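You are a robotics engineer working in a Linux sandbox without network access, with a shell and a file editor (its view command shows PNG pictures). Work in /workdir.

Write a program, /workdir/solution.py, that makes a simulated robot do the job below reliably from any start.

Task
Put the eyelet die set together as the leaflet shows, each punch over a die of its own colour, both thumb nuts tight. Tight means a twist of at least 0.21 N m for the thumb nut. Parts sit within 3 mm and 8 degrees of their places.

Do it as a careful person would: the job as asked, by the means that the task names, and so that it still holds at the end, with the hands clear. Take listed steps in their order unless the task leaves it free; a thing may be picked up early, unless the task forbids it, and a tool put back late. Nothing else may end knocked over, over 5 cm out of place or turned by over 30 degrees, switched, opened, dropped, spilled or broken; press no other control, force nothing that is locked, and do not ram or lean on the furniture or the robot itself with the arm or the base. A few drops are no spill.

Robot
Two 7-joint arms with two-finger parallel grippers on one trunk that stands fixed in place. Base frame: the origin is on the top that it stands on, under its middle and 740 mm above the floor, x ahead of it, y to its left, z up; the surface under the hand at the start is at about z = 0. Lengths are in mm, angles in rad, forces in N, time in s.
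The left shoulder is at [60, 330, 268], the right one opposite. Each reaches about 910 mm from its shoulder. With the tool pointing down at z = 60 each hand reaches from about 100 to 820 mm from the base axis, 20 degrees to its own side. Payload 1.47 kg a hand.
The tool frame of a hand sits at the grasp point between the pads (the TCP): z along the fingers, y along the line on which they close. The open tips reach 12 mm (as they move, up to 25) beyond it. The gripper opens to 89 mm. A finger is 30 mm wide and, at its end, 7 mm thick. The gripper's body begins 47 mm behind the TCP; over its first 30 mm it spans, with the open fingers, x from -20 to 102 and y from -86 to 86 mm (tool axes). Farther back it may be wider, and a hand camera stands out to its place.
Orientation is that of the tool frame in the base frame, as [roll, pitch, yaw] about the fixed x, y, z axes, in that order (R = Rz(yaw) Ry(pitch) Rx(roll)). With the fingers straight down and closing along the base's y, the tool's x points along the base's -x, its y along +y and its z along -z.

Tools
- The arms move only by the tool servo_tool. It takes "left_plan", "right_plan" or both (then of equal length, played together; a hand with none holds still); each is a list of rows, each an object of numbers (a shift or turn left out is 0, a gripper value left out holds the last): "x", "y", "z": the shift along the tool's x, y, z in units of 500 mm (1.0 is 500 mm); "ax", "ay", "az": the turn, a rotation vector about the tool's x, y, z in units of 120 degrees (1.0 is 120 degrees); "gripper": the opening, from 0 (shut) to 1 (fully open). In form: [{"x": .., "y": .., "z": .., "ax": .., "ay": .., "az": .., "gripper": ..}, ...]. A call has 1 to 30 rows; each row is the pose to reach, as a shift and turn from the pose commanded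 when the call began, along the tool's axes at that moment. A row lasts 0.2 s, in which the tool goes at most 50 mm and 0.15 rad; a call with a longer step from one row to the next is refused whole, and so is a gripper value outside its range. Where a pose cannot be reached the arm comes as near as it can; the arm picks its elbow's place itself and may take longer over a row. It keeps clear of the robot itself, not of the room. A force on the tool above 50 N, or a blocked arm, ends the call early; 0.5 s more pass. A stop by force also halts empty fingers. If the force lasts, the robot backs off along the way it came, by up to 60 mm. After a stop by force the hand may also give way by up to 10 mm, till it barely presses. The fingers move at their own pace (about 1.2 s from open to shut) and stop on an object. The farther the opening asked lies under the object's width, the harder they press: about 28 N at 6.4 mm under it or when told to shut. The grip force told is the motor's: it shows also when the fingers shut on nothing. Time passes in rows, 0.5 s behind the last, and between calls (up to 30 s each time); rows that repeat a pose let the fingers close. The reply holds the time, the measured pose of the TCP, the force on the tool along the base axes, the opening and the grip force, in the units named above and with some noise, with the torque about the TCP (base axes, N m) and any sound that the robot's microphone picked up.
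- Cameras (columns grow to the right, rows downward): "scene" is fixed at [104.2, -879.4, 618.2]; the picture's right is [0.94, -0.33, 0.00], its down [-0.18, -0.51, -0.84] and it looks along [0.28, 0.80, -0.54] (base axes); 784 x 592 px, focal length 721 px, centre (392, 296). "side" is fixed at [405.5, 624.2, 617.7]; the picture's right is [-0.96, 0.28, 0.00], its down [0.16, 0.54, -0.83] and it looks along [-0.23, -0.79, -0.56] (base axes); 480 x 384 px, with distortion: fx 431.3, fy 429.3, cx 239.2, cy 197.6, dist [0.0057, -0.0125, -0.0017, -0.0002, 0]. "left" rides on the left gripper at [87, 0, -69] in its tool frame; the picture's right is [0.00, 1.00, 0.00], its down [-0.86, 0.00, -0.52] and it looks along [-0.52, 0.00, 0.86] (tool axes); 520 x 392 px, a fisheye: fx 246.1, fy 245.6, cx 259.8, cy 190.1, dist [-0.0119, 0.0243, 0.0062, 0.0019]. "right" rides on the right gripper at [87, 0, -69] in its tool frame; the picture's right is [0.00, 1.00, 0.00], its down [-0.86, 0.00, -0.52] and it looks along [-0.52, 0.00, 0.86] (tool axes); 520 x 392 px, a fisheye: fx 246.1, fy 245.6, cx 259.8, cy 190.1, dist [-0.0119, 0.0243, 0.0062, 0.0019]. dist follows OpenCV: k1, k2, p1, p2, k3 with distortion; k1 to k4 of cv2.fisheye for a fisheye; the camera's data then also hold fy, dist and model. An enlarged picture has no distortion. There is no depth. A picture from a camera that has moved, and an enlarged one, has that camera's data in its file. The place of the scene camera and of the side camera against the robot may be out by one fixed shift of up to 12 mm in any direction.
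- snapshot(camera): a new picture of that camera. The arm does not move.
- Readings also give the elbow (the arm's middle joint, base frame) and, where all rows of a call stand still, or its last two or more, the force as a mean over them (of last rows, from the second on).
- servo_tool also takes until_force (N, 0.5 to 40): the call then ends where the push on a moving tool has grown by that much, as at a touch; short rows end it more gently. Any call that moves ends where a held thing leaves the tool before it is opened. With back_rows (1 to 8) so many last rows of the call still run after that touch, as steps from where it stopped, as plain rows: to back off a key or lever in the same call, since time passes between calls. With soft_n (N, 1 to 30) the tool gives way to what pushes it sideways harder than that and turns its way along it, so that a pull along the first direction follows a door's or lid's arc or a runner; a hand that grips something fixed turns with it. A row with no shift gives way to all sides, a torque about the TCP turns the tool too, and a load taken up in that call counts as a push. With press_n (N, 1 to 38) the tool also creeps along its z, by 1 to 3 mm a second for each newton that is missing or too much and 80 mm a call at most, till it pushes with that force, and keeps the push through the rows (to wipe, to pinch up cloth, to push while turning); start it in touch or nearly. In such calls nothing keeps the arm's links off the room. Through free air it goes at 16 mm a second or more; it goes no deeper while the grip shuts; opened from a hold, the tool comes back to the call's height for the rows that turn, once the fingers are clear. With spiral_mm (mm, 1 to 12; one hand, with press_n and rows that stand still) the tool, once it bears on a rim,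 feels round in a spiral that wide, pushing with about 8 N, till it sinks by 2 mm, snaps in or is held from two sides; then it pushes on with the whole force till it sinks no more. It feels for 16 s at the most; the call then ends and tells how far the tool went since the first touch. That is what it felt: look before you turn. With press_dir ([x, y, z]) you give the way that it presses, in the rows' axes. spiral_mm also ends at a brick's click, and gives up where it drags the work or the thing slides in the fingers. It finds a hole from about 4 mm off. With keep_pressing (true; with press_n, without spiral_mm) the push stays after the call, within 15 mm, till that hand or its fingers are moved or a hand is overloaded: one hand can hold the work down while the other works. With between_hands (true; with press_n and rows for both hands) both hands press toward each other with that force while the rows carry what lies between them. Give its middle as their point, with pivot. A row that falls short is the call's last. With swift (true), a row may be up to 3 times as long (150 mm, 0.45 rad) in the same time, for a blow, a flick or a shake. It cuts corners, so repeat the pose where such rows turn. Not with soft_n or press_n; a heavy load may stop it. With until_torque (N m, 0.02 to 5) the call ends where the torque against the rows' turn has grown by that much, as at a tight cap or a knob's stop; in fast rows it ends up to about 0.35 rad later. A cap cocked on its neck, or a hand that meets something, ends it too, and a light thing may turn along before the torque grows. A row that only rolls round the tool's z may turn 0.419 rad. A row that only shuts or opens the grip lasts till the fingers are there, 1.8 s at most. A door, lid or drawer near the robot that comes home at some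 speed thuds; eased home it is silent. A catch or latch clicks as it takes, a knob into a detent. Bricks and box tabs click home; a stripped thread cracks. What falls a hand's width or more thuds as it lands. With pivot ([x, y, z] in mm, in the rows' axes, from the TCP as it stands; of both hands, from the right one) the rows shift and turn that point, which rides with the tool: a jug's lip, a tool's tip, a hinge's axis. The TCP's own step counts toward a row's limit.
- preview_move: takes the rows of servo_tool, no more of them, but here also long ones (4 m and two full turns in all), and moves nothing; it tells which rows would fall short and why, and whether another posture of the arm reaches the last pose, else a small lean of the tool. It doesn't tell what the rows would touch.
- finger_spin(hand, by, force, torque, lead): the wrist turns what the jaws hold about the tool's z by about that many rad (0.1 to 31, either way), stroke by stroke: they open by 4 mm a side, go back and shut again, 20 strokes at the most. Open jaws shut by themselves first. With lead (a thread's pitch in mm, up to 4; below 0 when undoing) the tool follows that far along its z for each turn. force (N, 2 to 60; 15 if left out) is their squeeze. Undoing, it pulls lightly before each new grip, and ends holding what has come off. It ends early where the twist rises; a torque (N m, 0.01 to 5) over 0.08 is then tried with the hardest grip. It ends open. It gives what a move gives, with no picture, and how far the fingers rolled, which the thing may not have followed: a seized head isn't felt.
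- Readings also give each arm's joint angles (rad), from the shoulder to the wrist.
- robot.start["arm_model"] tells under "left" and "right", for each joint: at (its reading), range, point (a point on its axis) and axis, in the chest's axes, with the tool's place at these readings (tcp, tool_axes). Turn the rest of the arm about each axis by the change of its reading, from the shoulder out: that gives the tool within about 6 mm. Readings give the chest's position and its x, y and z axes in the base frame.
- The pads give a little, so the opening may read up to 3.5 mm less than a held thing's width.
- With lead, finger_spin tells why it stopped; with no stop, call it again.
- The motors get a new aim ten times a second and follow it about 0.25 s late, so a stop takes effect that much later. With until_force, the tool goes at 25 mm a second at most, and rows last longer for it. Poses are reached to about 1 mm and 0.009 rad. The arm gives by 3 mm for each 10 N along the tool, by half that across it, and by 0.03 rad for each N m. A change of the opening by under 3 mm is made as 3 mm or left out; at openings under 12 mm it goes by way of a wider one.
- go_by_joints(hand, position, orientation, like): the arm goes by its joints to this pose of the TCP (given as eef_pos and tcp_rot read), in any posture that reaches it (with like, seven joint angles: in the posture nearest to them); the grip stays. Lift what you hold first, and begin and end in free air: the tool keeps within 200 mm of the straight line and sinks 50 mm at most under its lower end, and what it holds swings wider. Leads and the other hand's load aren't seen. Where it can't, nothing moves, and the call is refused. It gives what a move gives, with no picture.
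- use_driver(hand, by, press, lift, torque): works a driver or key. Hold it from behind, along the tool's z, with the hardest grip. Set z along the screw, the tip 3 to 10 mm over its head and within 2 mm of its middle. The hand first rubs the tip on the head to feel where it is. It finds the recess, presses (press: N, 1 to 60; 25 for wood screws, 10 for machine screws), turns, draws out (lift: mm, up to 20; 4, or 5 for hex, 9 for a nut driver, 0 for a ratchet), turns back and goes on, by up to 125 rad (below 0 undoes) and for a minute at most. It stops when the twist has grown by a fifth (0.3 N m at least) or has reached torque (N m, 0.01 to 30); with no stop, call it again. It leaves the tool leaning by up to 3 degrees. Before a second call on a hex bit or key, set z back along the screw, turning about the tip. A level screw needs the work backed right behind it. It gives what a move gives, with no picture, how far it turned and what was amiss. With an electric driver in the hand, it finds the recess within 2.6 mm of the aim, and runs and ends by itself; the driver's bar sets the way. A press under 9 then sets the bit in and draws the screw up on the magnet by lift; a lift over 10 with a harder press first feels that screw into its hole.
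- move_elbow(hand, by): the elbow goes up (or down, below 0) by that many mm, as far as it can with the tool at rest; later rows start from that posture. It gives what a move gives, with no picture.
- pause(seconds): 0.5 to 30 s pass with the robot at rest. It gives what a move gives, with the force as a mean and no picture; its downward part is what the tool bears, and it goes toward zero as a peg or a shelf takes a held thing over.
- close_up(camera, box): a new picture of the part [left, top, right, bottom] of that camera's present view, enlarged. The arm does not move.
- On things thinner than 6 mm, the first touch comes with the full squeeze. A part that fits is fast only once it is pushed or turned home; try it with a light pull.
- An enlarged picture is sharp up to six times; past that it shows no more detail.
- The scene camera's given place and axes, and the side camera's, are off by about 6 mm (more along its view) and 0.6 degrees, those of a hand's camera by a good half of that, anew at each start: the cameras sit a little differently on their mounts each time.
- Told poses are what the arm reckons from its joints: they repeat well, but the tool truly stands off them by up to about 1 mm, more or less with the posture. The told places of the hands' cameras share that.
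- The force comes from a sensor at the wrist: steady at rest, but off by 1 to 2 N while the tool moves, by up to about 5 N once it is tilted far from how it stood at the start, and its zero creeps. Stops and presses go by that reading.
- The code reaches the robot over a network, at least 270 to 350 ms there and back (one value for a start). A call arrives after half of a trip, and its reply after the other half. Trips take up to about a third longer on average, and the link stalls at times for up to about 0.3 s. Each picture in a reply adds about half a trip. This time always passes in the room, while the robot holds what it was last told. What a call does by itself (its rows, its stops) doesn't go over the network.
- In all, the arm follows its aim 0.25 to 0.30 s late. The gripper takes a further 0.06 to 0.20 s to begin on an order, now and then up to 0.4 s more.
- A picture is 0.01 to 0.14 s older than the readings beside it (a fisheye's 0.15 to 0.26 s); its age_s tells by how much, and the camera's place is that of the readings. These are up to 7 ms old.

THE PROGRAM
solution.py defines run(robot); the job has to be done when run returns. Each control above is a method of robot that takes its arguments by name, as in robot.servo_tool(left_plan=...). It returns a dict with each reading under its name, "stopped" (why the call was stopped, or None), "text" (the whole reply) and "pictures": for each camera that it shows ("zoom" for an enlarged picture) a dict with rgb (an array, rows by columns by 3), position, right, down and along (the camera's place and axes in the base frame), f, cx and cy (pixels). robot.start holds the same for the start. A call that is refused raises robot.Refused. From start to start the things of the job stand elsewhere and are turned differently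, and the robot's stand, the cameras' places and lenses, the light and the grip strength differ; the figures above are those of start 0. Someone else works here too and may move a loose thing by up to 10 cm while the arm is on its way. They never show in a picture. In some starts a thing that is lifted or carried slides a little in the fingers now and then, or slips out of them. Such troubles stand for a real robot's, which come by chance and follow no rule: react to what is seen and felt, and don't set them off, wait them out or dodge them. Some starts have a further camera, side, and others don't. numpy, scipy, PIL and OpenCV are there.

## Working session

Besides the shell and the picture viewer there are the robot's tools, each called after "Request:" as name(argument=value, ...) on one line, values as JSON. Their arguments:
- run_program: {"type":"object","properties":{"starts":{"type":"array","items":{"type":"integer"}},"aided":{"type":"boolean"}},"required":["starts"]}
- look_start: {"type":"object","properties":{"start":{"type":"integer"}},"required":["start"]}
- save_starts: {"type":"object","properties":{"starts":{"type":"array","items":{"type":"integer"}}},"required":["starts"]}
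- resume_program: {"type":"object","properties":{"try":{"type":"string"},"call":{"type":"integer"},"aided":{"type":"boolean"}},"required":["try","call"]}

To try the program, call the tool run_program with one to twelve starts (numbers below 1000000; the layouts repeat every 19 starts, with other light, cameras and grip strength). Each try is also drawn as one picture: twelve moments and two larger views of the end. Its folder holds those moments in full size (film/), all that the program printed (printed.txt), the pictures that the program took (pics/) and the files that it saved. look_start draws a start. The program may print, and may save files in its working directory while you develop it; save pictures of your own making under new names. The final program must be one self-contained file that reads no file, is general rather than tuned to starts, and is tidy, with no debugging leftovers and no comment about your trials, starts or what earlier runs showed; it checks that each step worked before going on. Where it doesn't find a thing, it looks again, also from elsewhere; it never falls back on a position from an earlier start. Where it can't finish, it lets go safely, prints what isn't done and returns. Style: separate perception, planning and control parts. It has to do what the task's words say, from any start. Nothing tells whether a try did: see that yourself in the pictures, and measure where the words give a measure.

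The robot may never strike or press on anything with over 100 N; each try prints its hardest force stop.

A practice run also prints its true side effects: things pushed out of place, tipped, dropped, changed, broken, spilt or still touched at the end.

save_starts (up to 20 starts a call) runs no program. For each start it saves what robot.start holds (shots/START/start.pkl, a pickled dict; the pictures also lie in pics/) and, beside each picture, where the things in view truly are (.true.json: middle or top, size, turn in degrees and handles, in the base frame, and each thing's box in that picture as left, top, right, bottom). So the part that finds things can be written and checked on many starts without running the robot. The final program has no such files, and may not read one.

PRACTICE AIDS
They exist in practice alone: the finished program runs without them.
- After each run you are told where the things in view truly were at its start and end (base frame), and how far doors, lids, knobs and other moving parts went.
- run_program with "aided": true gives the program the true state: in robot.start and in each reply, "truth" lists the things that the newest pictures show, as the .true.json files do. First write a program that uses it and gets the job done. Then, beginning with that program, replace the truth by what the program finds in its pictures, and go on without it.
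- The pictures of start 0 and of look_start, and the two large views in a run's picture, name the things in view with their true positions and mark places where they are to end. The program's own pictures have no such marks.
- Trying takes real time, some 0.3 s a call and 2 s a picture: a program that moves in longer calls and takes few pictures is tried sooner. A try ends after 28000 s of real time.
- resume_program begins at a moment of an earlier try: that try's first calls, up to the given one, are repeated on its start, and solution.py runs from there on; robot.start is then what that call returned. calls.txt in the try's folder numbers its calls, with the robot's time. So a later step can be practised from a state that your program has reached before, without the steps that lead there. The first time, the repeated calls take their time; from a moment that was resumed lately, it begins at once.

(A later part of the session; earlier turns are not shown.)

```bash
cd /workdir; cat src/50_arm.py src/51_skills.py src/60_job.py
```

```text
# ======================================================================================
# Control
# ======================================================================================

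class Setback(Exception):
    """A step did not go as planned; the job takes a new look and tries again."""


def thinned(start, tools, step, step_angle):
    """The indices of as few of the finely spaced poses as keep each step within the limits."""
    kept, last = [], start
    for index, following in enumerate(tools[1:]):
        change = inverse(last) @ following
        if norm(change[:3, 3]) > step or norm(rotation_vector(change)) > step_angle:
            kept.append(index)
            last = tools[index]
    return kept + [len(tools) - 1]


class Arm:
    """One arm with its gripper and its camera."""

    STEP, STEP_ANGLE, ROWS = 45.0, 0.14, 30
    SHIFT_UNIT, TURN_UNIT, GAP_UNIT = 500.0, 2 * np.pi / 3, 88.7
    TOUCH = 6.0

    def __init__(self, robot, side):
        self.robot, self.side = robot, side
        self.kinematics, self.camera = Kinematics(robot.start, side), Camera()
        outward = np.sign(self.kinematics.shoulder[1])
        self.park = frame_along(-Z, [1, outward, 0], (270, 560 * outward, 330))
        self.grip, self.troubles = None, []
        self.read(robot.start)

    @property
    def body(self):
        return self.grip.body if self.grip else hand_body(min(round(self.gap), FULL_GAP))

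    @property
    def holds(self):
        return self.grip is not None and abs(self.gap - self.grip.width) < 3.5

    def read(self, reply):
        def value(name):
            return np.array(reply[f"{self.side}_{name}"], float)

        rotation = Rotation.from_euler("xyz", value("tcp_rot")).as_matrix()
        self.pose, self.joints = pose(rotation, value("eef_pos")), value("joint angles")
        self.gap, self.force, self.moment = value("finger_gap"), value("ft_force"), value("moment")
        return reply["stopped"]

    def send(self, rows, gap=None, **options):
        """One call of the servo.  Returns whether a guard among the options ended it."""
        if gap is not None:
            rows[0]["gripper"] = min(gap / self.GAP_UNIT, 1.0)
        stopped = self.read(self.robot.servo_tool(**{f"{self.side}_plan": rows}, **options))
        if stopped and not (options and "asked" in stopped):
            raise Setback(stopped)
        return bool(stopped)

    def play(self, tools, **options):
        """One row for each pose.  Returns whether a guard ended the motion."""
        for first in range(0, len(tools), self.ROWS):
            changes = inverse(self.pose) @ np.stack(tools[first:first + self.ROWS])
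            twists = np.hstack([changes[:, :3, 3] / self.SHIFT_UNIT,
                                rotation_vector(changes) / self.TURN_UNIT])
            rows = [dict(zip(("x", "y", "z", "ax", "ay", "az"), row)) for row in twists.tolist()]
            if self.send(rows, **options):
                return True
            error = inverse(self.pose) @ tools[first + len(rows) - 1]
            if norm(error[:3, 3]) > 6 or norm(rotation_vector(error)) > 0.05:
                self.troubles.append(tools[-1])
                raise Setback("the arm fell short")
        return False

    def move(self, *targets, step=STEP, **options):
        """Go in straight lines through the targets."""
        return self.play([tool for start, end in zip((self.pose,) + targets, targets)
                          for tool in between(start, end, step, self.STEP_ANGLE)], **options)

    def feel(self, target, step=5.0):
        """Go slowly toward the target; returns whether the hand met something on the way."""
        return self.move(target, step=step, until_force=self.TOUCH)

    def roll(self, angle, step, **options):
        """Turn about the fingers' axis; returns whether a guard ended the turn."""
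        angles = np.linspace(0, angle, int(abs(angle) / step) + 2)[1:]
        return self.send([{"az": a / self.TURN_UNIT} for a in angles.tolist()], **options)

    def set_gap(self, gap):
        self.send([{"x": 0.0}], gap=gap)

    def follow(self, route):
        """Go along a planned route; an empty hand with much room makes large turns by joints."""
        turning = np.abs(route.postures[-1] - self.joints)[[2, 6]] > (0.4, 1.2)
        if turning.any() and not self.grip and route.clearance > 50 and len(route.postures) == 1:
            if self.swing(route.tools[-1], route.postures[-1]):
                self.move(route.tools[-1])
                return
        tools = route.tools
        while len(tools):
            stops = thinned(self.pose, tools, self.STEP - 5, self.STEP_ANGLE - 0.01)[:self.ROWS - 4]
            self.move(*tools[stops])
            tools = tools[stops[-1] + 1:]

    def swing(self, tool, posture):
        """Go to the pose by the joints; returns whether the robot would."""
        angles = Rotation.from_matrix(tool[:3, :3]).as_euler("xyz")
        try:
            stopped = self.read(self.robot.go_by_joints(
                hand=self.side, position=tool[:3, 3].tolist(), orientation=angles.tolist(),
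                like=posture.tolist()))
        except self.robot.Refused:
            return False
        if stopped:
            raise Setback(stopped)
        return True

    def view(self, target, half_width):
        """An enlarged picture of the space around the target."""
        lens = self.robot.start["pictures"][self.side]
        sight = apply(inverse(self.pose @ CAMERA), target)
        angle = np.arctan2(norm(sight[:2]), sight[2])
        middle = np.array([lens["cx"], lens["cy"]]) + lens["f"] * angle * unit(sight[:2])
        half = lens["f"] * min(np.arctan2(half_width, norm(sight)), 0.65)
        middle = np.clip(middle, half, np.array(lens["rgb"].shape[1::-1]) - half)
        reply = self.robot.close_up(camera=self.side, box=[*(middle - half), *(middle + half)])
        return View(reply["pictures"]["zoom"], self.pose, self.camera, norm(sight))
class Worker:
    """The robot at the bench, with one arm at work and the other parked."""

    NUDGES = ((1.2, 0), (-1.2, 0), (0, 1), (0, -1), (2.4, 0), (-2.4, 0), (3.6, 0), (-3.6, 0))
    SNUG, TIGHT, MOST_TURNING = 0.12, 0.27, 60.0

    def __init__(self, robot):
        self.arms = [Arm(robot, side) for side in ("right", "left")]
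        self.arm, self.bench = self.arms[0], Bench()
        self.way_back, self.disturbed = [], []

    # Getting about

    def go(self, goal):
        route = plan_route(self.arm, goal, self.arm.body, self.bench.obstacles())
        if route is None:
            self.arm.troubles.append(goal)
            raise Setback("there is no clear way for the arm")
        self.arm.follow(route)

    def park(self, arm):
        if norm(arm.pose[:3, 3] - arm.park[:3, 3]) > 20:
            self.arm = arm
            self.go(arm.park)

    def use(self, arm):
        for other in self.arms:
            if other is not arm:
                self.park(other)
        self.arm = arm

    def descend(self, way):
        """Feel along a way, from its end at travel height down to its first pose."""
        for above, below in zip(way[:0:-1], way[-2::-1]):
            self.way_back.insert(0, above)
            if self.arm.feel(below):
                self.arm.troubles.append(way[0])
                self.disturbed.append(way[0][:3, 3])
                raise Setback("the hand met something on its way down")

    def withdraw(self):
        """Go back up to travel height the way the hand came, gently at first."""
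        arm = self.arm
        way, self.way_back = self.way_back[:-1], []
        if way:
            arm.move(*way, step=10)
        top = arm.body.lifted(arm.pose)
        rise = top[2, 3] - arm.pose[2, 3]
        if rise > 5:
            heights = np.cumsum([3, 5, 7, 10, 15] + [20] * 10)
            arm.play(list(shift(z=np.r_[heights[heights < rise], rise]) @ arm.pose))

    def recover(self):
        """Come back to an empty hand at travel height, and look over what has been disturbed."""
        arm = self.arm
        if arm.grip:
            arm.set_gap(0)
            if not arm.holds:
                self.disturbed.append(arm.pose[:3, 3])
                arm.grip = None
        self.withdraw()
        if arm.grip:
            self.put_down()
        while self.disturbed:
            self.look_around(self.disturbed.pop())

    # Looking

    def look(self, target, distance, half_width, count, varied=False):
        """Views of the target from up to so many directions."""
        arm, views = self.arm, []
        solids = self.bench.obstacles()
        for tool in plan_looks(arm, target, distance, count, solids, arm.body, varied):
            route = plan_route(arm, tool, arm.body, solids)
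            if route:
                arm.follow(route)
                views.append(arm.view(target, half_width))
            else:
                arm.troubles.append(tool)
        return views

    def look_closely(self, target, half_width, count):
        views = self.look(target, max(240, 2.3 * half_width), half_width, count)
        if len(views) < 2:
            raise Setback("the place cannot be seen well")
        return views

    def sweep(self, targets, count=1):
        """Wide views of all the targets on the table that the arm can get a look at."""
        return [view for x, y in targets for view in self.look(np.r_[x, y, 0.0], 380, 165, count)]

    def look_around(self, point):
        """Find anew what lies within a hand's length of the point."""
        point = np.r_[np.clip(point[0], 130, 520), point[1], 10]
        views = self.sweep(point[:2] + 60 * np.array([[1, 1], [1, -1], [-1, -1], [-1, 1]]))
        if views:
            self.bench.update(views, point, 170, 1.0)

    def sight_die_set(self, seat):
        """The die set as the camera shows it from where the hand is."""
        arm, bench = self.arm, self.bench
        in_the_way = fingers_at(arm.pose, arm.gap)
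        if arm.grip:
            in_the_way += Thing(arm.grip.shape, arm.pose @ arm.grip.held).solids
        view = arm.view(apply(bench.shoe, np.multiply(seat.place, [0.5, 0.5, 1])), 115)
        found = fit_die_set(bench.die_set, [view], in_the_way)
        if found.match < 0.3:
            self.withdraw()
            views = self.look(bench.die_set.centre, 400, 200, 2)
            if views:
                bench.find_die_set(views, square_around(bench.die_set.centre, 130))
            raise Setback("the die set is not where it was")
        bench.shoe = levelled(found.pose)
        return found.pose

    def sight_held_part(self, just_gripped=False):
        """Measure how the part sits between the fingers."""
        arm, grip = self.arm, self.arm.grip
        if not arm.holds:
            raise Setback(f"the {grip.shape.name} is not in the hand")
        part = Thing(grip.shape, arm.pose @ grip.held)
        view = arm.view(part.centre, grip.shape.reach + 16)
        found = fit_in_hand(part, view, grip.width, just_gripped)
        if found.match > 0.25:
            arm.grip = replace(grip, held=inverse(arm.pose) @ found.pose)

    def check_seat(self, seat):
        """Make sure that the part is down in its seat; one that is not counts as loose again."""
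        bench = self.bench
        expected = Thing(seat.shape, bench.shoe @ seat.pose)
        views = self.look_closely(expected.centre, max(85, seat.shape.reach + 20), 2)
        die_set = fit_die_set(bench.die_set, views, expected.solids)
        part, error = fit_at_seat(die_set, seat, views)
        if part.match > 0.3 and error < 2.5:
            bench.shoe, bench.filled = levelled(die_set.pose), bench.filled + (seat,)
            return
        if is_convincing(part):
            bench.parts.append(part)
        else:
            self.disturbed.append(expected.centre)
        raise Setback(f"the {seat.shape.name} is not down in its seat")

    # Handling

    def pick(self, part, transfer):
        arm, grip, visit = self.arm, transfer.grip, transfer.pick
        arm.set_gap(visit.gap)
        self.go(visit.hover)
        occluders = self.bench.obstacles(without=part) + fingers_at(arm.pose, arm.gap)
        seen = refine(part, [arm.view(part.centre, part.shape.reach + 30)], [1, 1, 0, 0, 0, 0],
                      occluders, COARSE_TO_FINE[2:-1])
        if seen.match < 0.2 and seen.evidence < -8:
            self.disturbed.append(part.centre)
            raise Setback(f"the {part.shape.name} has been moved")
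        correction = (seen.centre - part.centre) * (seen.match > 0.4)
        self.descend([shift(*correction) @ tool for tool in visit.way])
        arm.set_gap(0)
        if abs(arm.gap - grip.width) > 3:
            arm.set_gap(visit.gap)
            arm.troubles.append(visit.tool)
            self.disturbed.append(part.centre)
            raise Setback(f"the fingers did not close on the {part.shape.name}")
        arm.grip = grip
        self.bench.forget(part)
        self.sight_held_part(just_gripped=True)
        self.withdraw()

    def let_go(self, gap):
        self.arm.grip = None
        self.arm.set_gap(gap)
        self.withdraw()

    def put_down(self, rest=None):
        """Leave the held part on the table."""
        arm, shape = self.arm, self.arm.grip.shape
        self.sight_held_part()
        rest, visit = plan_lay_down(arm, rest, self.bench.obstacles())
        self.go(visit.hover)
        arm.feel(shift(z=12) @ visit.tool) or arm.feel(visit.tool, step=2.5)
        self.bench.parts.append(Thing(shape, rest, match=1.0, evidence=500.0))
        self.let_go(visit.gap)

    def hover_over(self, seat):
        """Hold the part high above its seat; returns the visit planned and the seat's pose."""
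        arm, place = self.arm, None
        for _ in range(4):
            solids, goals = self.bench.obstacles(), seat_goals(seat, self.bench.shoe)
            if seat.shape is NUT:
                start, _ = plan_stroke(arm, arm.grip, self.bench.shoe @ seat.pose, solids)
                goals = Goals.above(start[None], seat.drops)
            visit = best_visit(arm, arm.grip, goals, solids)
            if visit is None:
                break
            change = inverse(arm.pose) @ visit.hover
            if place is not None and norm(change[:3, 3]) + 100 * norm(rotation_vector(change)) < 25:
                return visit, place
            self.go(visit.hover)
            self.sight_held_part()
            place = self.sight_die_set(seat) @ seat.pose
        raise Setback(f"held like this, the {seat.shape.name} cannot go to its seat")

    def insert(self, seat, place, drop):
        """Lower the part into its seat, feeling for the opening if it meets the rim."""
        arm, offset, nudges = self.arm, np.zeros(3), list(self.NUDGES)
        upright, height = arm.pose, seat.depth + 4
        sideways = frame_along(Z, np.cross(arm.pose[:3, 1], Z))
        for _ in range(len(nudges) + 3):
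            arm.move(tool_over(shift(*offset) @ place, height, upright, arm.grip), step=3)
            free = arm.force
            if not arm.feel(tool_over(shift(*offset) @ place, drop, upright, arm.grip), step=2.5):
                return
            reached = (inverse(place) @ arm.pose @ arm.grip.held)[2, 3]
            if reached < max(*seat.drops, 0) + 2:
                return
            push, height = arm.force - free, reached + 3
            if norm(push[:2]) > max(1.5, 0.3 * abs(push[2])):
                offset = offset + 0.6 * unit(push * [1, 1, 0])
            elif nudges:
                offset = rotate(sideways, [*nudges.pop(0), 0])
            arm.move(shift(z=3) @ arm.pose, step=3)
        raise Setback(f"the {seat.shape.name} does not go in")

    def set_in(self, seat):
        """Take the held part to its seat and leave it there."""
        arm = self.arm
        visit, place = self.hover_over(seat)
        arm.move(tool_over(place, (inverse(place) @ arm.pose @ arm.grip.held)[2, 3], arm.pose,
                           arm.grip), step=10)
        if arm.feel(tool_over(place, seat.depth + 8, arm.pose, arm.grip)):
            raise Setback("the hand met something above the seat")
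        self.sight_held_part()
        place = self.sight_die_set(seat) @ seat.pose
        self.insert(seat, place, visit.drop)
        if seat.shape is NUT:
            self.start_thread(place)
        self.let_go(visit.gap)

    def start_thread(self, place):
        """Give the nut that bears on its stud a first turn, about its own axis."""
        arm = self.arm
        _, angle = plan_stroke(arm, arm.grip, place, self.bench.obstacles())
        angles = np.arange(0.12, angle + 0.06, 0.12)
        places = arm.pose @ arm.grip.held @ turn(Z, -angles)
        places = shift(z=-THREAD_PITCH * angles / (2 * np.pi)) @ places
        arm.play(list(places @ inverse(arm.grip.held)), until_torque=self.SNUG)

    def tighten(self, seat):
        """Turn the nut down, stroke by stroke, until the wrist feels that it is tight."""
        arm, grip, gap = self.arm, TURNING_GRIP, NUT.grip_width + 12
        start, angle = plan_stroke(arm, grip, self.bench.shoe @ seat.pose, self.bench.obstacles())
        if angle < 1:
            raise Setback("there is no room to turn the nut")
        arm.set_gap(gap)
        self.go(arm.body.lifted(start @ inverse(grip.held), TRAVEL_HEIGHT + 10))
        tool = tool_over(self.sight_die_set(seat) @ seat.pose, 0.0, arm.pose, grip)
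        self.descend([tool, arm.pose])
        snug = False
        for _ in range(int(self.MOST_TURNING / angle) + 2):
            arm.set_gap(0)
            if abs(arm.gap - grip.width) > 3:
                break
            first = arm.joints[6]
            if snug and arm.roll(min(angle, 1.4), 0.05, until_torque=self.TIGHT):
                self.let_go(gap)
                return
            snug = snug or arm.roll(angle, 0.3, until_torque=self.SNUG)
            arm.set_gap(gap)
            arm.roll(-abs(arm.joints[6] - first), 0.4)
            arm.move(tool)
        self.let_go(gap)
        raise Setback("the nut does not come tight")
# ======================================================================================
# The job
# ======================================================================================

class Job:
    """The leaflet's steps in their order, each tried again after a setback."""

    ATTEMPTS, SURVEYS, ARM_CHANGE = 10, 5, 6.0
    SURVEY_ROWS, SURVEY_COLUMNS = (490, 300, 110), {"left": (410, 280, 150),
                                                    "right": (20, -110, -240, -370, -500)}

    def __init__(self, robot):
        self.worker = Worker(robot)
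        self.bench, self.surveys, self.tight = self.worker.bench, 0, set()

    def persist(self, action, *arguments):
        """Repeat an action until it reports that it is done."""
        for _ in range(self.ATTEMPTS):
            try:
                self.worker.recover()
                if action(*arguments):
                    return True
            except (Setback, self.worker.arm.robot.Refused) as setback:
                print(f"Trying again: {setback}")
        return False

    def survey(self):
        """Look over the whole bench with both hands; later surveys add views from elsewhere."""
        worker, bench, views = self.worker, self.bench, []
        if self.surveys == self.SURVEYS:
            return False
        self.surveys += 1
        for arm in worker.arms[::-1]:
            worker.use(arm)
            targets = [(x, y) for row, x in enumerate(self.SURVEY_ROWS)
                       for y in self.SURVEY_COLUMNS[arm.side][::(-1) ** row]]
            own = worker.sweep(targets, 1 if self.surveys == 1 else 2)
            arm.camera.balance(own)
            views += own
        if not bench.find_die_set(views, bench.AREA):
            raise Setback("the die shoe is not to be seen")
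        for arm in worker.arms:
            if not arm.camera.is_calibrated:
                self.calibrate(arm)
        bench.take_stock(views)
        return True

    def calibrate(self, arm):
        self.worker.use(arm)
        views = self.worker.look(self.bench.shoe[:3, 3] + 30 * Z, 300, 122, 5, varied=True)
        found = calibrate(arm.camera, self.bench.die_set, views) if len(views) > 2 else None
        if found is None or found.match < 0.45:
            raise Setback(f"the {arm.side} camera could not be calibrated")
        arm.camera.is_calibrated, self.bench.shoe = True, found.pose

    def choose_arm(self, part, seat):
        """The arm that can bring the part to the seat best, as far as is known yet."""
        arms = self.worker.arms
        for stops in (0, 2):
            moves = {arm: plan_move(arm, part, seat, self.bench, stops) for arm in arms}
            costs = {arm: move.cost + self.ARM_CHANGE * (arm is not self.worker.arm)
                     for arm, move in moves.items() if move}
            if costs:
                return min(costs, key=costs.get)
        return min(arms, key=lambda arm: norm(arm.kinematics.shoulder - part.centre))

    def fill(self, seat):
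        """Bring a part one move nearer to the seat; returns whether it is in."""
        worker, bench = self.worker, self.bench
        expected = bench.best_part(seat)
        if expected is None:
            self.survey()
            return False
        worker.use(self.choose_arm(expected, seat))
        views = worker.look_closely(expected.centre, max(85, seat.shape.reach + 25), 3)
        part = bench.inspect(expected, views)
        if part is None:
            if is_convincing(expected):
                worker.disturbed.append(expected.centre)
            raise Setback(f"there is no {seat.shape.name} where one was expected")
        move = plan_move(worker.arm, part, seat, bench, 2)
        if move is None:
            raise Setback(f"the {seat.shape.name} cannot be gripped where it lies")
        worker.pick(part, move)
        if move.rest is not None:
            worker.put_down(move.rest)
            return False
        worker.set_in(seat)
        worker.check_seat(seat)
        return True

    def tighten(self, seat):
        """Tighten the nut that has been started at the seat, and see that it has gone down."""
        worker, bench = self.worker, self.bench
        down = replace(seat, place=(*seat.place[:2], TIGHT_NUT_HEIGHT))
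        place, solids = bench.shoe @ down.pose, bench.obstacles()
        strokes = {arm: min(plan_stroke(arm, TURNING_GRIP, place, solids)[1], 3.0)
                   + 0.1 * (arm is worker.arm) for arm in worker.arms}
        worker.use(max(strokes, key=strokes.get))
        worker.tighten(down)
        bench.filled = tuple(down if other == seat else other for other in bench.filled)
        self.tight.add(seat)
        return True

    def work(self):
        if not self.persist(self.survey):
            return
        for step in STEPS:
            for seat in step * 2:
                if seat not in self.bench.filled:
                    self.persist(self.fill, seat)
            if any(seat not in self.bench.filled for seat in step):
                return
        first, second = STEPS[-1]
        for seat in (first, second, first):
            self.persist(self.tighten, seat)

    def leave(self):
        for arm in self.worker.arms:
            self.worker.park(arm)
        return True

    def report(self):
        for seat in itertools.chain(*STEPS):
            if seat not in self.bench.filled and seat not in self.tight:
                print(f"Not done: the {seat.shape.name} at {seat.place[0]} mm is not in place.")
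            elif seat.shape is NUT and seat not in self.tight:
                print(f"Not done: the thumb nut at {seat.place[0]} mm is not tight.")
        if len(self.tight) == len(STEPS[-1]):
            print("The die set is together and both nuts are tight.")


def run(robot):
    job = Job(robot)
    try:
        job.work()
    finally:
        job.worker.disturbed.clear()
        job.persist(job.leave)
        job.report()
```

```bash
cd /workdir; cat dev/build.py dev/rec.py dev/data.py dev/fake.py dev/t_plan.py dev/par.sh; ls runs; ls runs/023*| head -40; cat /tmp/plan.txt
```

```text
"""python3 dev/build.py [main.py]  -> solution.py (dev build when a main is given)"""
import sys,glob
parts=[open(f).read().strip('\n') for f in sorted(glob.glob('/workdir/src/*.py'))]
lib='\n\n\n'.join(parts)+'\n'
open('/workdir/build/lib.py','w').write(lib)
if len(sys.argv)>1 and sys.argv[1]=='lib': sys.exit()
out=lib
for f in sys.argv[1:]: out+='\n\n'+open(f).read()
open('/workdir/solution.py','w').write(out)
compile(out,'solution.py','exec')
print(len(out.splitlines()),'lines')
import pickle, time, traceback
class Recorder:
    def __init__(self, robot):
        self._r = robot; self.start = robot.start; self.Refused = robot.Refused; self.log = []
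    def __getattr__(self, name):
        f = getattr(self._r, name)
        def call(**kw):
            try:
                r = f(**kw)
            except self.Refused as e:
                self.log.append((name, kw, ('refused', str(e)))); print('REFUSED', name, str(e)[:300]); raise
            c = dict(r); c['pictures'] = {k: {a: b for a, b in v.items() if a != 'rgb'} for k, v in (r.get('pictures') or {}).items()}
            self.log.append((name, kw, c)); self.t = r.get('t', getattr(self, 't', 0) if 't' in self.__dict__ else 0)
            return r
        return call
    def save(self, extra=None):
        s = dict(self.start); s['pictures'] = {k: {a: b for a, b in v.items() if a != 'rgb'} for k, v in (s.get('pictures') or {}).items()}
        pickle.dump(dict(start=s, log=self.log, extra=extra), open('rec.pkl', 'wb'))
import pickle, glob, cv2, numpy as np, sys
sys.path.insert(0,'/workdir/build')
np.set_printoptions(suppress=True,precision=2,linewidth=200)
def folder(n): return glob.glob(f'/workdir/runs/02[012]_start{n}')[0]
def load(f):
    """record, and its pictures each with the last readings"""
    if isinstance(f,int): f=folder(f)
    d=pickle.load(open(f+'/rec.pkl','rb')); files=sorted(glob.glob(f+'/pics/*_zoom.png'),key=lambda p:int(p.split('/')[-1].split('_')[0])); pics=[]; last=d['start']
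    for k,(name,kw,r) in enumerate(d['log']):
        if not isinstance(r,dict): continue
        if name=='close_up':
            p=dict(r['pictures']['zoom']); p['file']=files[len(pics)] if len(pics)<len(files) else None; p['side']=kw['camera']; p['read']=last; p['call']=k; pics.append(p)
        elif 'right_eef_pos' in r: last=r
    d['pics']=pics
    return d
def rgb(p):
    if 'rgb' not in p: p['rgb']=cv2.imread(p['file'])[:,:,::-1].copy()
    return p
def sheet(ims,cols,name='/workdir/view/m.png',size=None):
    if size: ims=[cv2.resize(i,None,fx=size/max(i.shape[:2]),fy=size/max(i.shape[:2]),interpolation=cv2.INTER_AREA if size<max(i.shape[:2]) else cv2.INTER_CUBIC) for i in ims]
    h=max(i.shape[0] for i in ims); w=max(i.shape[1] for i in ims); rows=(len(ims)+cols-1)//cols
    M=np.zeros((rows*h,cols*w,3),np.uint8)
    for k,i in enumerate(ims): M[(k//cols)*h:(k//cols)*h+i.shape[0],(k%cols)*w:(k%cols)*w+i.shape[1]]=i if i.ndim==3 else i[...,None]
    cv2.imwrite(name,M[:,:,::-1])
import lib as S
def tool_of(p):
    r=p['read']; s=p['side']
    return S.pose(S.Rotation.from_euler('xyz',r[s+'_tcp_rot']).as_matrix(),r[s+'_eef_pos'])
def views_of(d,mounts=None):
    mounts=mounts or dict(left=np.eye(4),right=np.eye(4)); out=[]; cams={s:S.Camera(mounts[s]) for s in mounts}
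    for p,t in zip(d['pics'],d['extra']):
        v=S.View(rgb(p),tool_of(p),cams[p['side']],380 if t[0]=='survey' else 300); v.tag=t[0]; v.side=p['side']; v.rgb=p['rgb']; out.append(v)
    for s in cams: cams[s].balance([v for v in out if v.side==s and v.tag=='survey'])
    return out,mounts
def truth(d,name): return [t for t in d['start']['truth'] if t['name']==name]
def flat(t): return S.shift(t['centre'][0],t['centre'][1],t['foot_top_z'][0])@S.turn(S.Z,np.radians(t['yaw']))
def draw(v,things,k=1.0,crop=None,half=40,occ=()):
    im=v.rgb; off=np.zeros(2)
    if crop is not None:
        c=S.apply(S.inverse(v.camera),crop); u=v.project(c); h=half*v.focal/c[2]; k=k/(2*h); off=u-h
        im=cv2.warpAffine(im,np.array([[k,0,-off[0]*k],[0,k,-off[1]*k]]),(int(round(2*h*k)),)*2,flags=cv2.INTER_CUBIC)
    else: im=cv2.warpAffine(im,np.array([[k,0,0],[0,k,0]],float),tuple(int(x) for x in v.size*k),flags=cv2.INTER_CUBIC)
    for t in things:
        T=S.inverse(v.camera)@t.pose; e=t.shape.outline(S.inverse(T)[:3,3])
        e=e[~S.hidden(occ,v.camera[:3,3],S.apply(t.pose,e[:,:3]),-.4)]
        for u in (v.project(S.apply(T,e[:,:3]))-off)*k:
            if np.abs(u).max()<3000: cv2.circle(im,tuple(int(x) for x in u*16),10,(255,0,255),-1,cv2.LINE_AA,4)
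    return im
def calibrated(n):
    d=load(n); V,M=views_of(d,pickle.load(open('/workdir/build/mounts.pkl','rb'))[n]); return d,V
def ortho(v,x0,x1,y0,y1,z,k=2,T=np.eye(4),step=20):
    """rows: x downward, columns: y rightward"""
    xs=np.arange(x0,x1,1/k); ys=np.arange(y0,y1,1/k); P=S.apply(T,S.grid(xs,ys,[z])).reshape(len(xs),len(ys),3)
    u=v.project(S.apply(S.inverse(v.camera),P)).astype(np.float32); im=cv2.remap(v.rgb,u,None,cv2.INTER_CUBIC)
    for x in range(int(np.ceil(x0/step))*step,int(x1),step):
        r=int((x-x0)*k); cv2.line(im,(0,r),(8,r),(255,255,0)); cv2.putText(im,str(x),(10,r+4),0,.35,(255,255,0))
    for y in range(int(np.ceil(y0/step))*step,int(y1),step):
        c=int((y-y0)*k); cv2.line(im,(c,0),(c,8),(255,255,0)); cv2.putText(im,str(y),(c-10,20),0,.35,(255,255,0))
    return im
def nearest(V,p,n=1,tag='survey'):
    return sorted([v for v in V if v.tag==tag],key=lambda v:S.norm(v.camera[:2,3]-p[:2]))[:n]
"""a kinematic stand-in for the robot, to shake out the code offline"""
import pickle, numpy as np
from scipy.spatial.transform import Rotation
class Fake:
    class Refused(Exception): pass
    def __init__(s, n, S):
        s.S=S; s.start=pickle.load(open(f'/workdir/shots/{n}/start.pkl','rb')); s.start['truth']=[dict(name='die shoe',centre=[321,-100,60])]
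        s.st={k:v for k,v in s.start.items() if k not in('pictures','arm_model')}; s.k={d:S.Kinematics(s.start,d) for d in('left','right')}
    def set(s,d,T):
        s.st[d+'_eef_pos']=T[:3,3].tolist(); s.st[d+'_tcp_rot']=Rotation.from_matrix(T[:3,:3]).as_euler('xyz').tolist()
        s.st[d+'_joint angles']=s.k[d].solve(T[None])[0][0].tolist()
    def servo_tool(s,**kw):
        S=s.S
        for d in('left','right'):
            if d+'_plan' in kw:
                rows=kw[d+'_plan']; assert 1<=len(rows)<=30
                T0=S.pose(Rotation.from_euler('xyz',s.st[d+'_tcp_rot']).as_matrix(),s.st[d+'_eef_pos']); P=T0
                for r in rows:
                    T=T0@S.from_twist(np.array([r['x']*500,r['y']*500,r['z']*500,r['ax']*2.0944,r['ay']*2.0944,r['az']*2.0944]))
                    D=S.inverse(P)@T; assert S.norm(D[:3,3])<=50 and S.norm(S.rotation_vector(D))<=.15; P=T
                s.set(d,P); s.st['t']+=.2*len(rows)+.9
        return dict(s.st)
    def go_by_joints(s,hand,position,orientation,like):
        s.set(hand,s.S.pose(Rotation.from_euler('xyz',orientation).as_matrix(),position)); s.st['t']+=3; return dict(s.st)
    def close_up(s,camera,box):
        s.st['t']+=.5; return dict(s.st,pictures=dict(zoom={}))
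from t_small import *
import types
def bench_for(n):
    d=load(n); L=large(n); B=S.Bench()
    B.leaflets=[t for t in L if t.shape is S.LEAFLET]; B.boards=[t for t in L if t.shape.colour=='wood']
    B.shoe=[t for t in L if t.shape is S.SHOE][0].pose; B.parts=[t for t in L if t.shape in S.PLATES]
    F=[S.Thing(SH[a],p,m,t,e) for a,p,m,t,e in pickle.load(open(f'/workdir/build/small{n}.pkl','rb'))]
    import os
    if os.path.exists(f'/workdir/build/close{n}.pkl'):
        B.parts+=[S.Thing(SH[r[4]],r[5],r[6],r[7],r[8]) for r in pickle.load(open(f'/workdir/build/close{n}.pkl','rb'))]
    else:
        for t in small_truth(d): B.parts.append(min(F,key=lambda f:S.norm(f.centre-t['centre'])))
        B.parts+=sorted([f for f in F if f.shape is S.NUT and f.centre[1]<B.border],key=lambda f:-f.evidence)[:2]
    arms=[]
    for s in('right','left'):
        k=S.Kinematics(d['start'],s); a=types.SimpleNamespace(kinematics=k,troubles=[],side=s,joints=k.rest); arms.append(a)
    return B,arms
def desc(m):
    g=m.grip; lean=np.degrees(np.arctan2(-g.held[0,2],-g.held[2,2]))
    return f"c{m.cost:.0f} lean{lean:.0f} g{g.cost:.0f} p{m.pick.cost:.0f} way{len(m.pick.way)} gap+{m.pick.gap-g.width:.0f}"+('' if m.rest is None else f' REST tilt{np.degrees(np.arccos(m.rest[2,2])):.0f}')
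if __name__=='__main__':
  for n in map(int,sys.argv[1:]):
    B,arms=bench_for(n); T0=time.time(); out=[]
    for step in S.STEPS:
        for seat in step:
            p=B.best_part(seat.shape); t0=time.time(); m=None
            if p is None: out.append(f'  missing {seat.shape.name}'); continue
            for stops in (0,2):
                ms=[(S.plan_move(a,p,seat,B,stops),a) for a in arms]; ms=[x for x in ms if x[0]]
                if ms: m,a=min(ms,key=lambda x:x[0].cost); break
            dt=time.time()-t0
            if m is None or m.cost>16 or dt>12: out.append(f"  {seat.shape.name}{seat.place[0]} at({p.centre[0]:.0f},{p.centre[1]:.0f}) tilt{tilt(p):.0f}: {(a.side[0]+' '+desc(m)) if m else 'NONE'} {dt:.0f}s")
            B.forget(p); B.filled+=(seat,)
    print(n,f'{time.time()-T0:.0f}s'); print('\n'.join(out))
#!/bin/bash
# par.sh script [layouts...] : one process for each layout, two at a time
s=$1; shift; L="$@"; [ -z "$L" ] && L=$(seq 0 18)
rm -f /tmp/par_*.txt
echo $L | tr ' ' '\n' | OMP_NUM_THREADS=1 OPENBLAS_NUM_THREADS=1 xargs -P2 -I{} sh -c "python3 $s {} > /tmp/par_{}.txt 2>&1"
for n in $L; do cat /tmp/par_$n.txt; done
002_start0
003_start0
004_start0
005_start1
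005_start15
005_start7
006_start4
007_start4
008_start4
009_start4
010_start4
011_start4
012_start4
013_start4
014_start4
015_start4
016_start4
017_start0
017_start1
017_start15
017_start2
017_start3
017_start4
017_start5
017_start7
018_start4
019_start0
019_start1
019_start2
019_start3
020_start0
020_start1
020_start2
020_start3
021_start10
021_start11
021_start4
021_start5
021_start6
021_start7
021_start8
021_start9
022_start12
022_start13
022_start14
022_start15
022_start16
022_start17
022_start18
023_start0
023_start1
023_start11
023_start14
023_start15
023_start16
023_start18
023_start2
023_start5
023_start6
023_start7
023_start8
runs/023_start0:
calls.txt
film
film.png
pics
printed.txt
rec.pkl
solution.py

runs/023_start1:
calls.txt
film
film.png
pics
printed.txt
rec.pkl
solution.py

runs/023_start11:
calls.txt
film
film.png
pics
printed.txt
rec.pkl
solution.py

runs/023_start14:
calls.txt
film
film.png
pics
printed.txt
rec.pkl
solution.py

runs/023_start15:
calls.txt
film
film.png
```

```bash
cd /workdir; sed -i 's/B.best_part(seat.shape)/B.best_part(seat)/' dev/t_plan.py dev/t_why.py; grep -il "until_torque" runs/*/solution.py | head; grep -h -i "torque" runs/01[0-6]_start4/printed.txt | cut -c1-260 | head -20; head -c 600 runs/016_start4/calls.txt; cat /tmp/par_*.txt | cut -c1-200 | head -40
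```

```text
spin: t=729.1 stop=the twist at the wrist rose to the torque asked for p=[315.6, -176.2, 127.2] F=[-0.5, 0.2, 0.4] M=[-0.02, -0.07, 0.0] gap=44.9 gf=0.0 ['fingers rolled: 7.645', 'strokes: 6', 'stopped: the twist at the wrist rose to the torque asked for']
1 3.8 s go_by_joints
2 9.1 s go_by_joints
3 11.0 s servo_tool
4 12.5 s servo_tool
5 14.4 s servo_tool
6 16.1 s servo_tool
7 17.9 s servo_tool
8 18.2 s close_up
9 20.6 s go_by_joints
10 22.1 s servo_tool
11 23.2 s servo_tool
12 23.6 s close_up
13 25.7 s servo_tool
14 27.2 s servo_tool
15 28.9 s servo_tool
16 31.5 s go_by_joints
17 32.8 s servo_tool
18 34.3 s servo_tool
19 36.2 s servo_tool
20 37.9 s servo_tool
21 39.6 s servo_tool
22 39.9 s close_up
23 43.1 s go_by_joints
24 44.6 s servo_tool
25 45.8 s servo_tool
26 46.1 s close_up
27 48.0 s servo_tool
28 49.7 s servo_tool
29 51.4 s servo_tool
1 28s

2 38s

6 33s
    thumb nut[449. -71.  13.] tilt0 -> tnut(449,-70) m0.67 t1.0 e216 tilt 36 d[-0.2   0.86  1.69] v3
```

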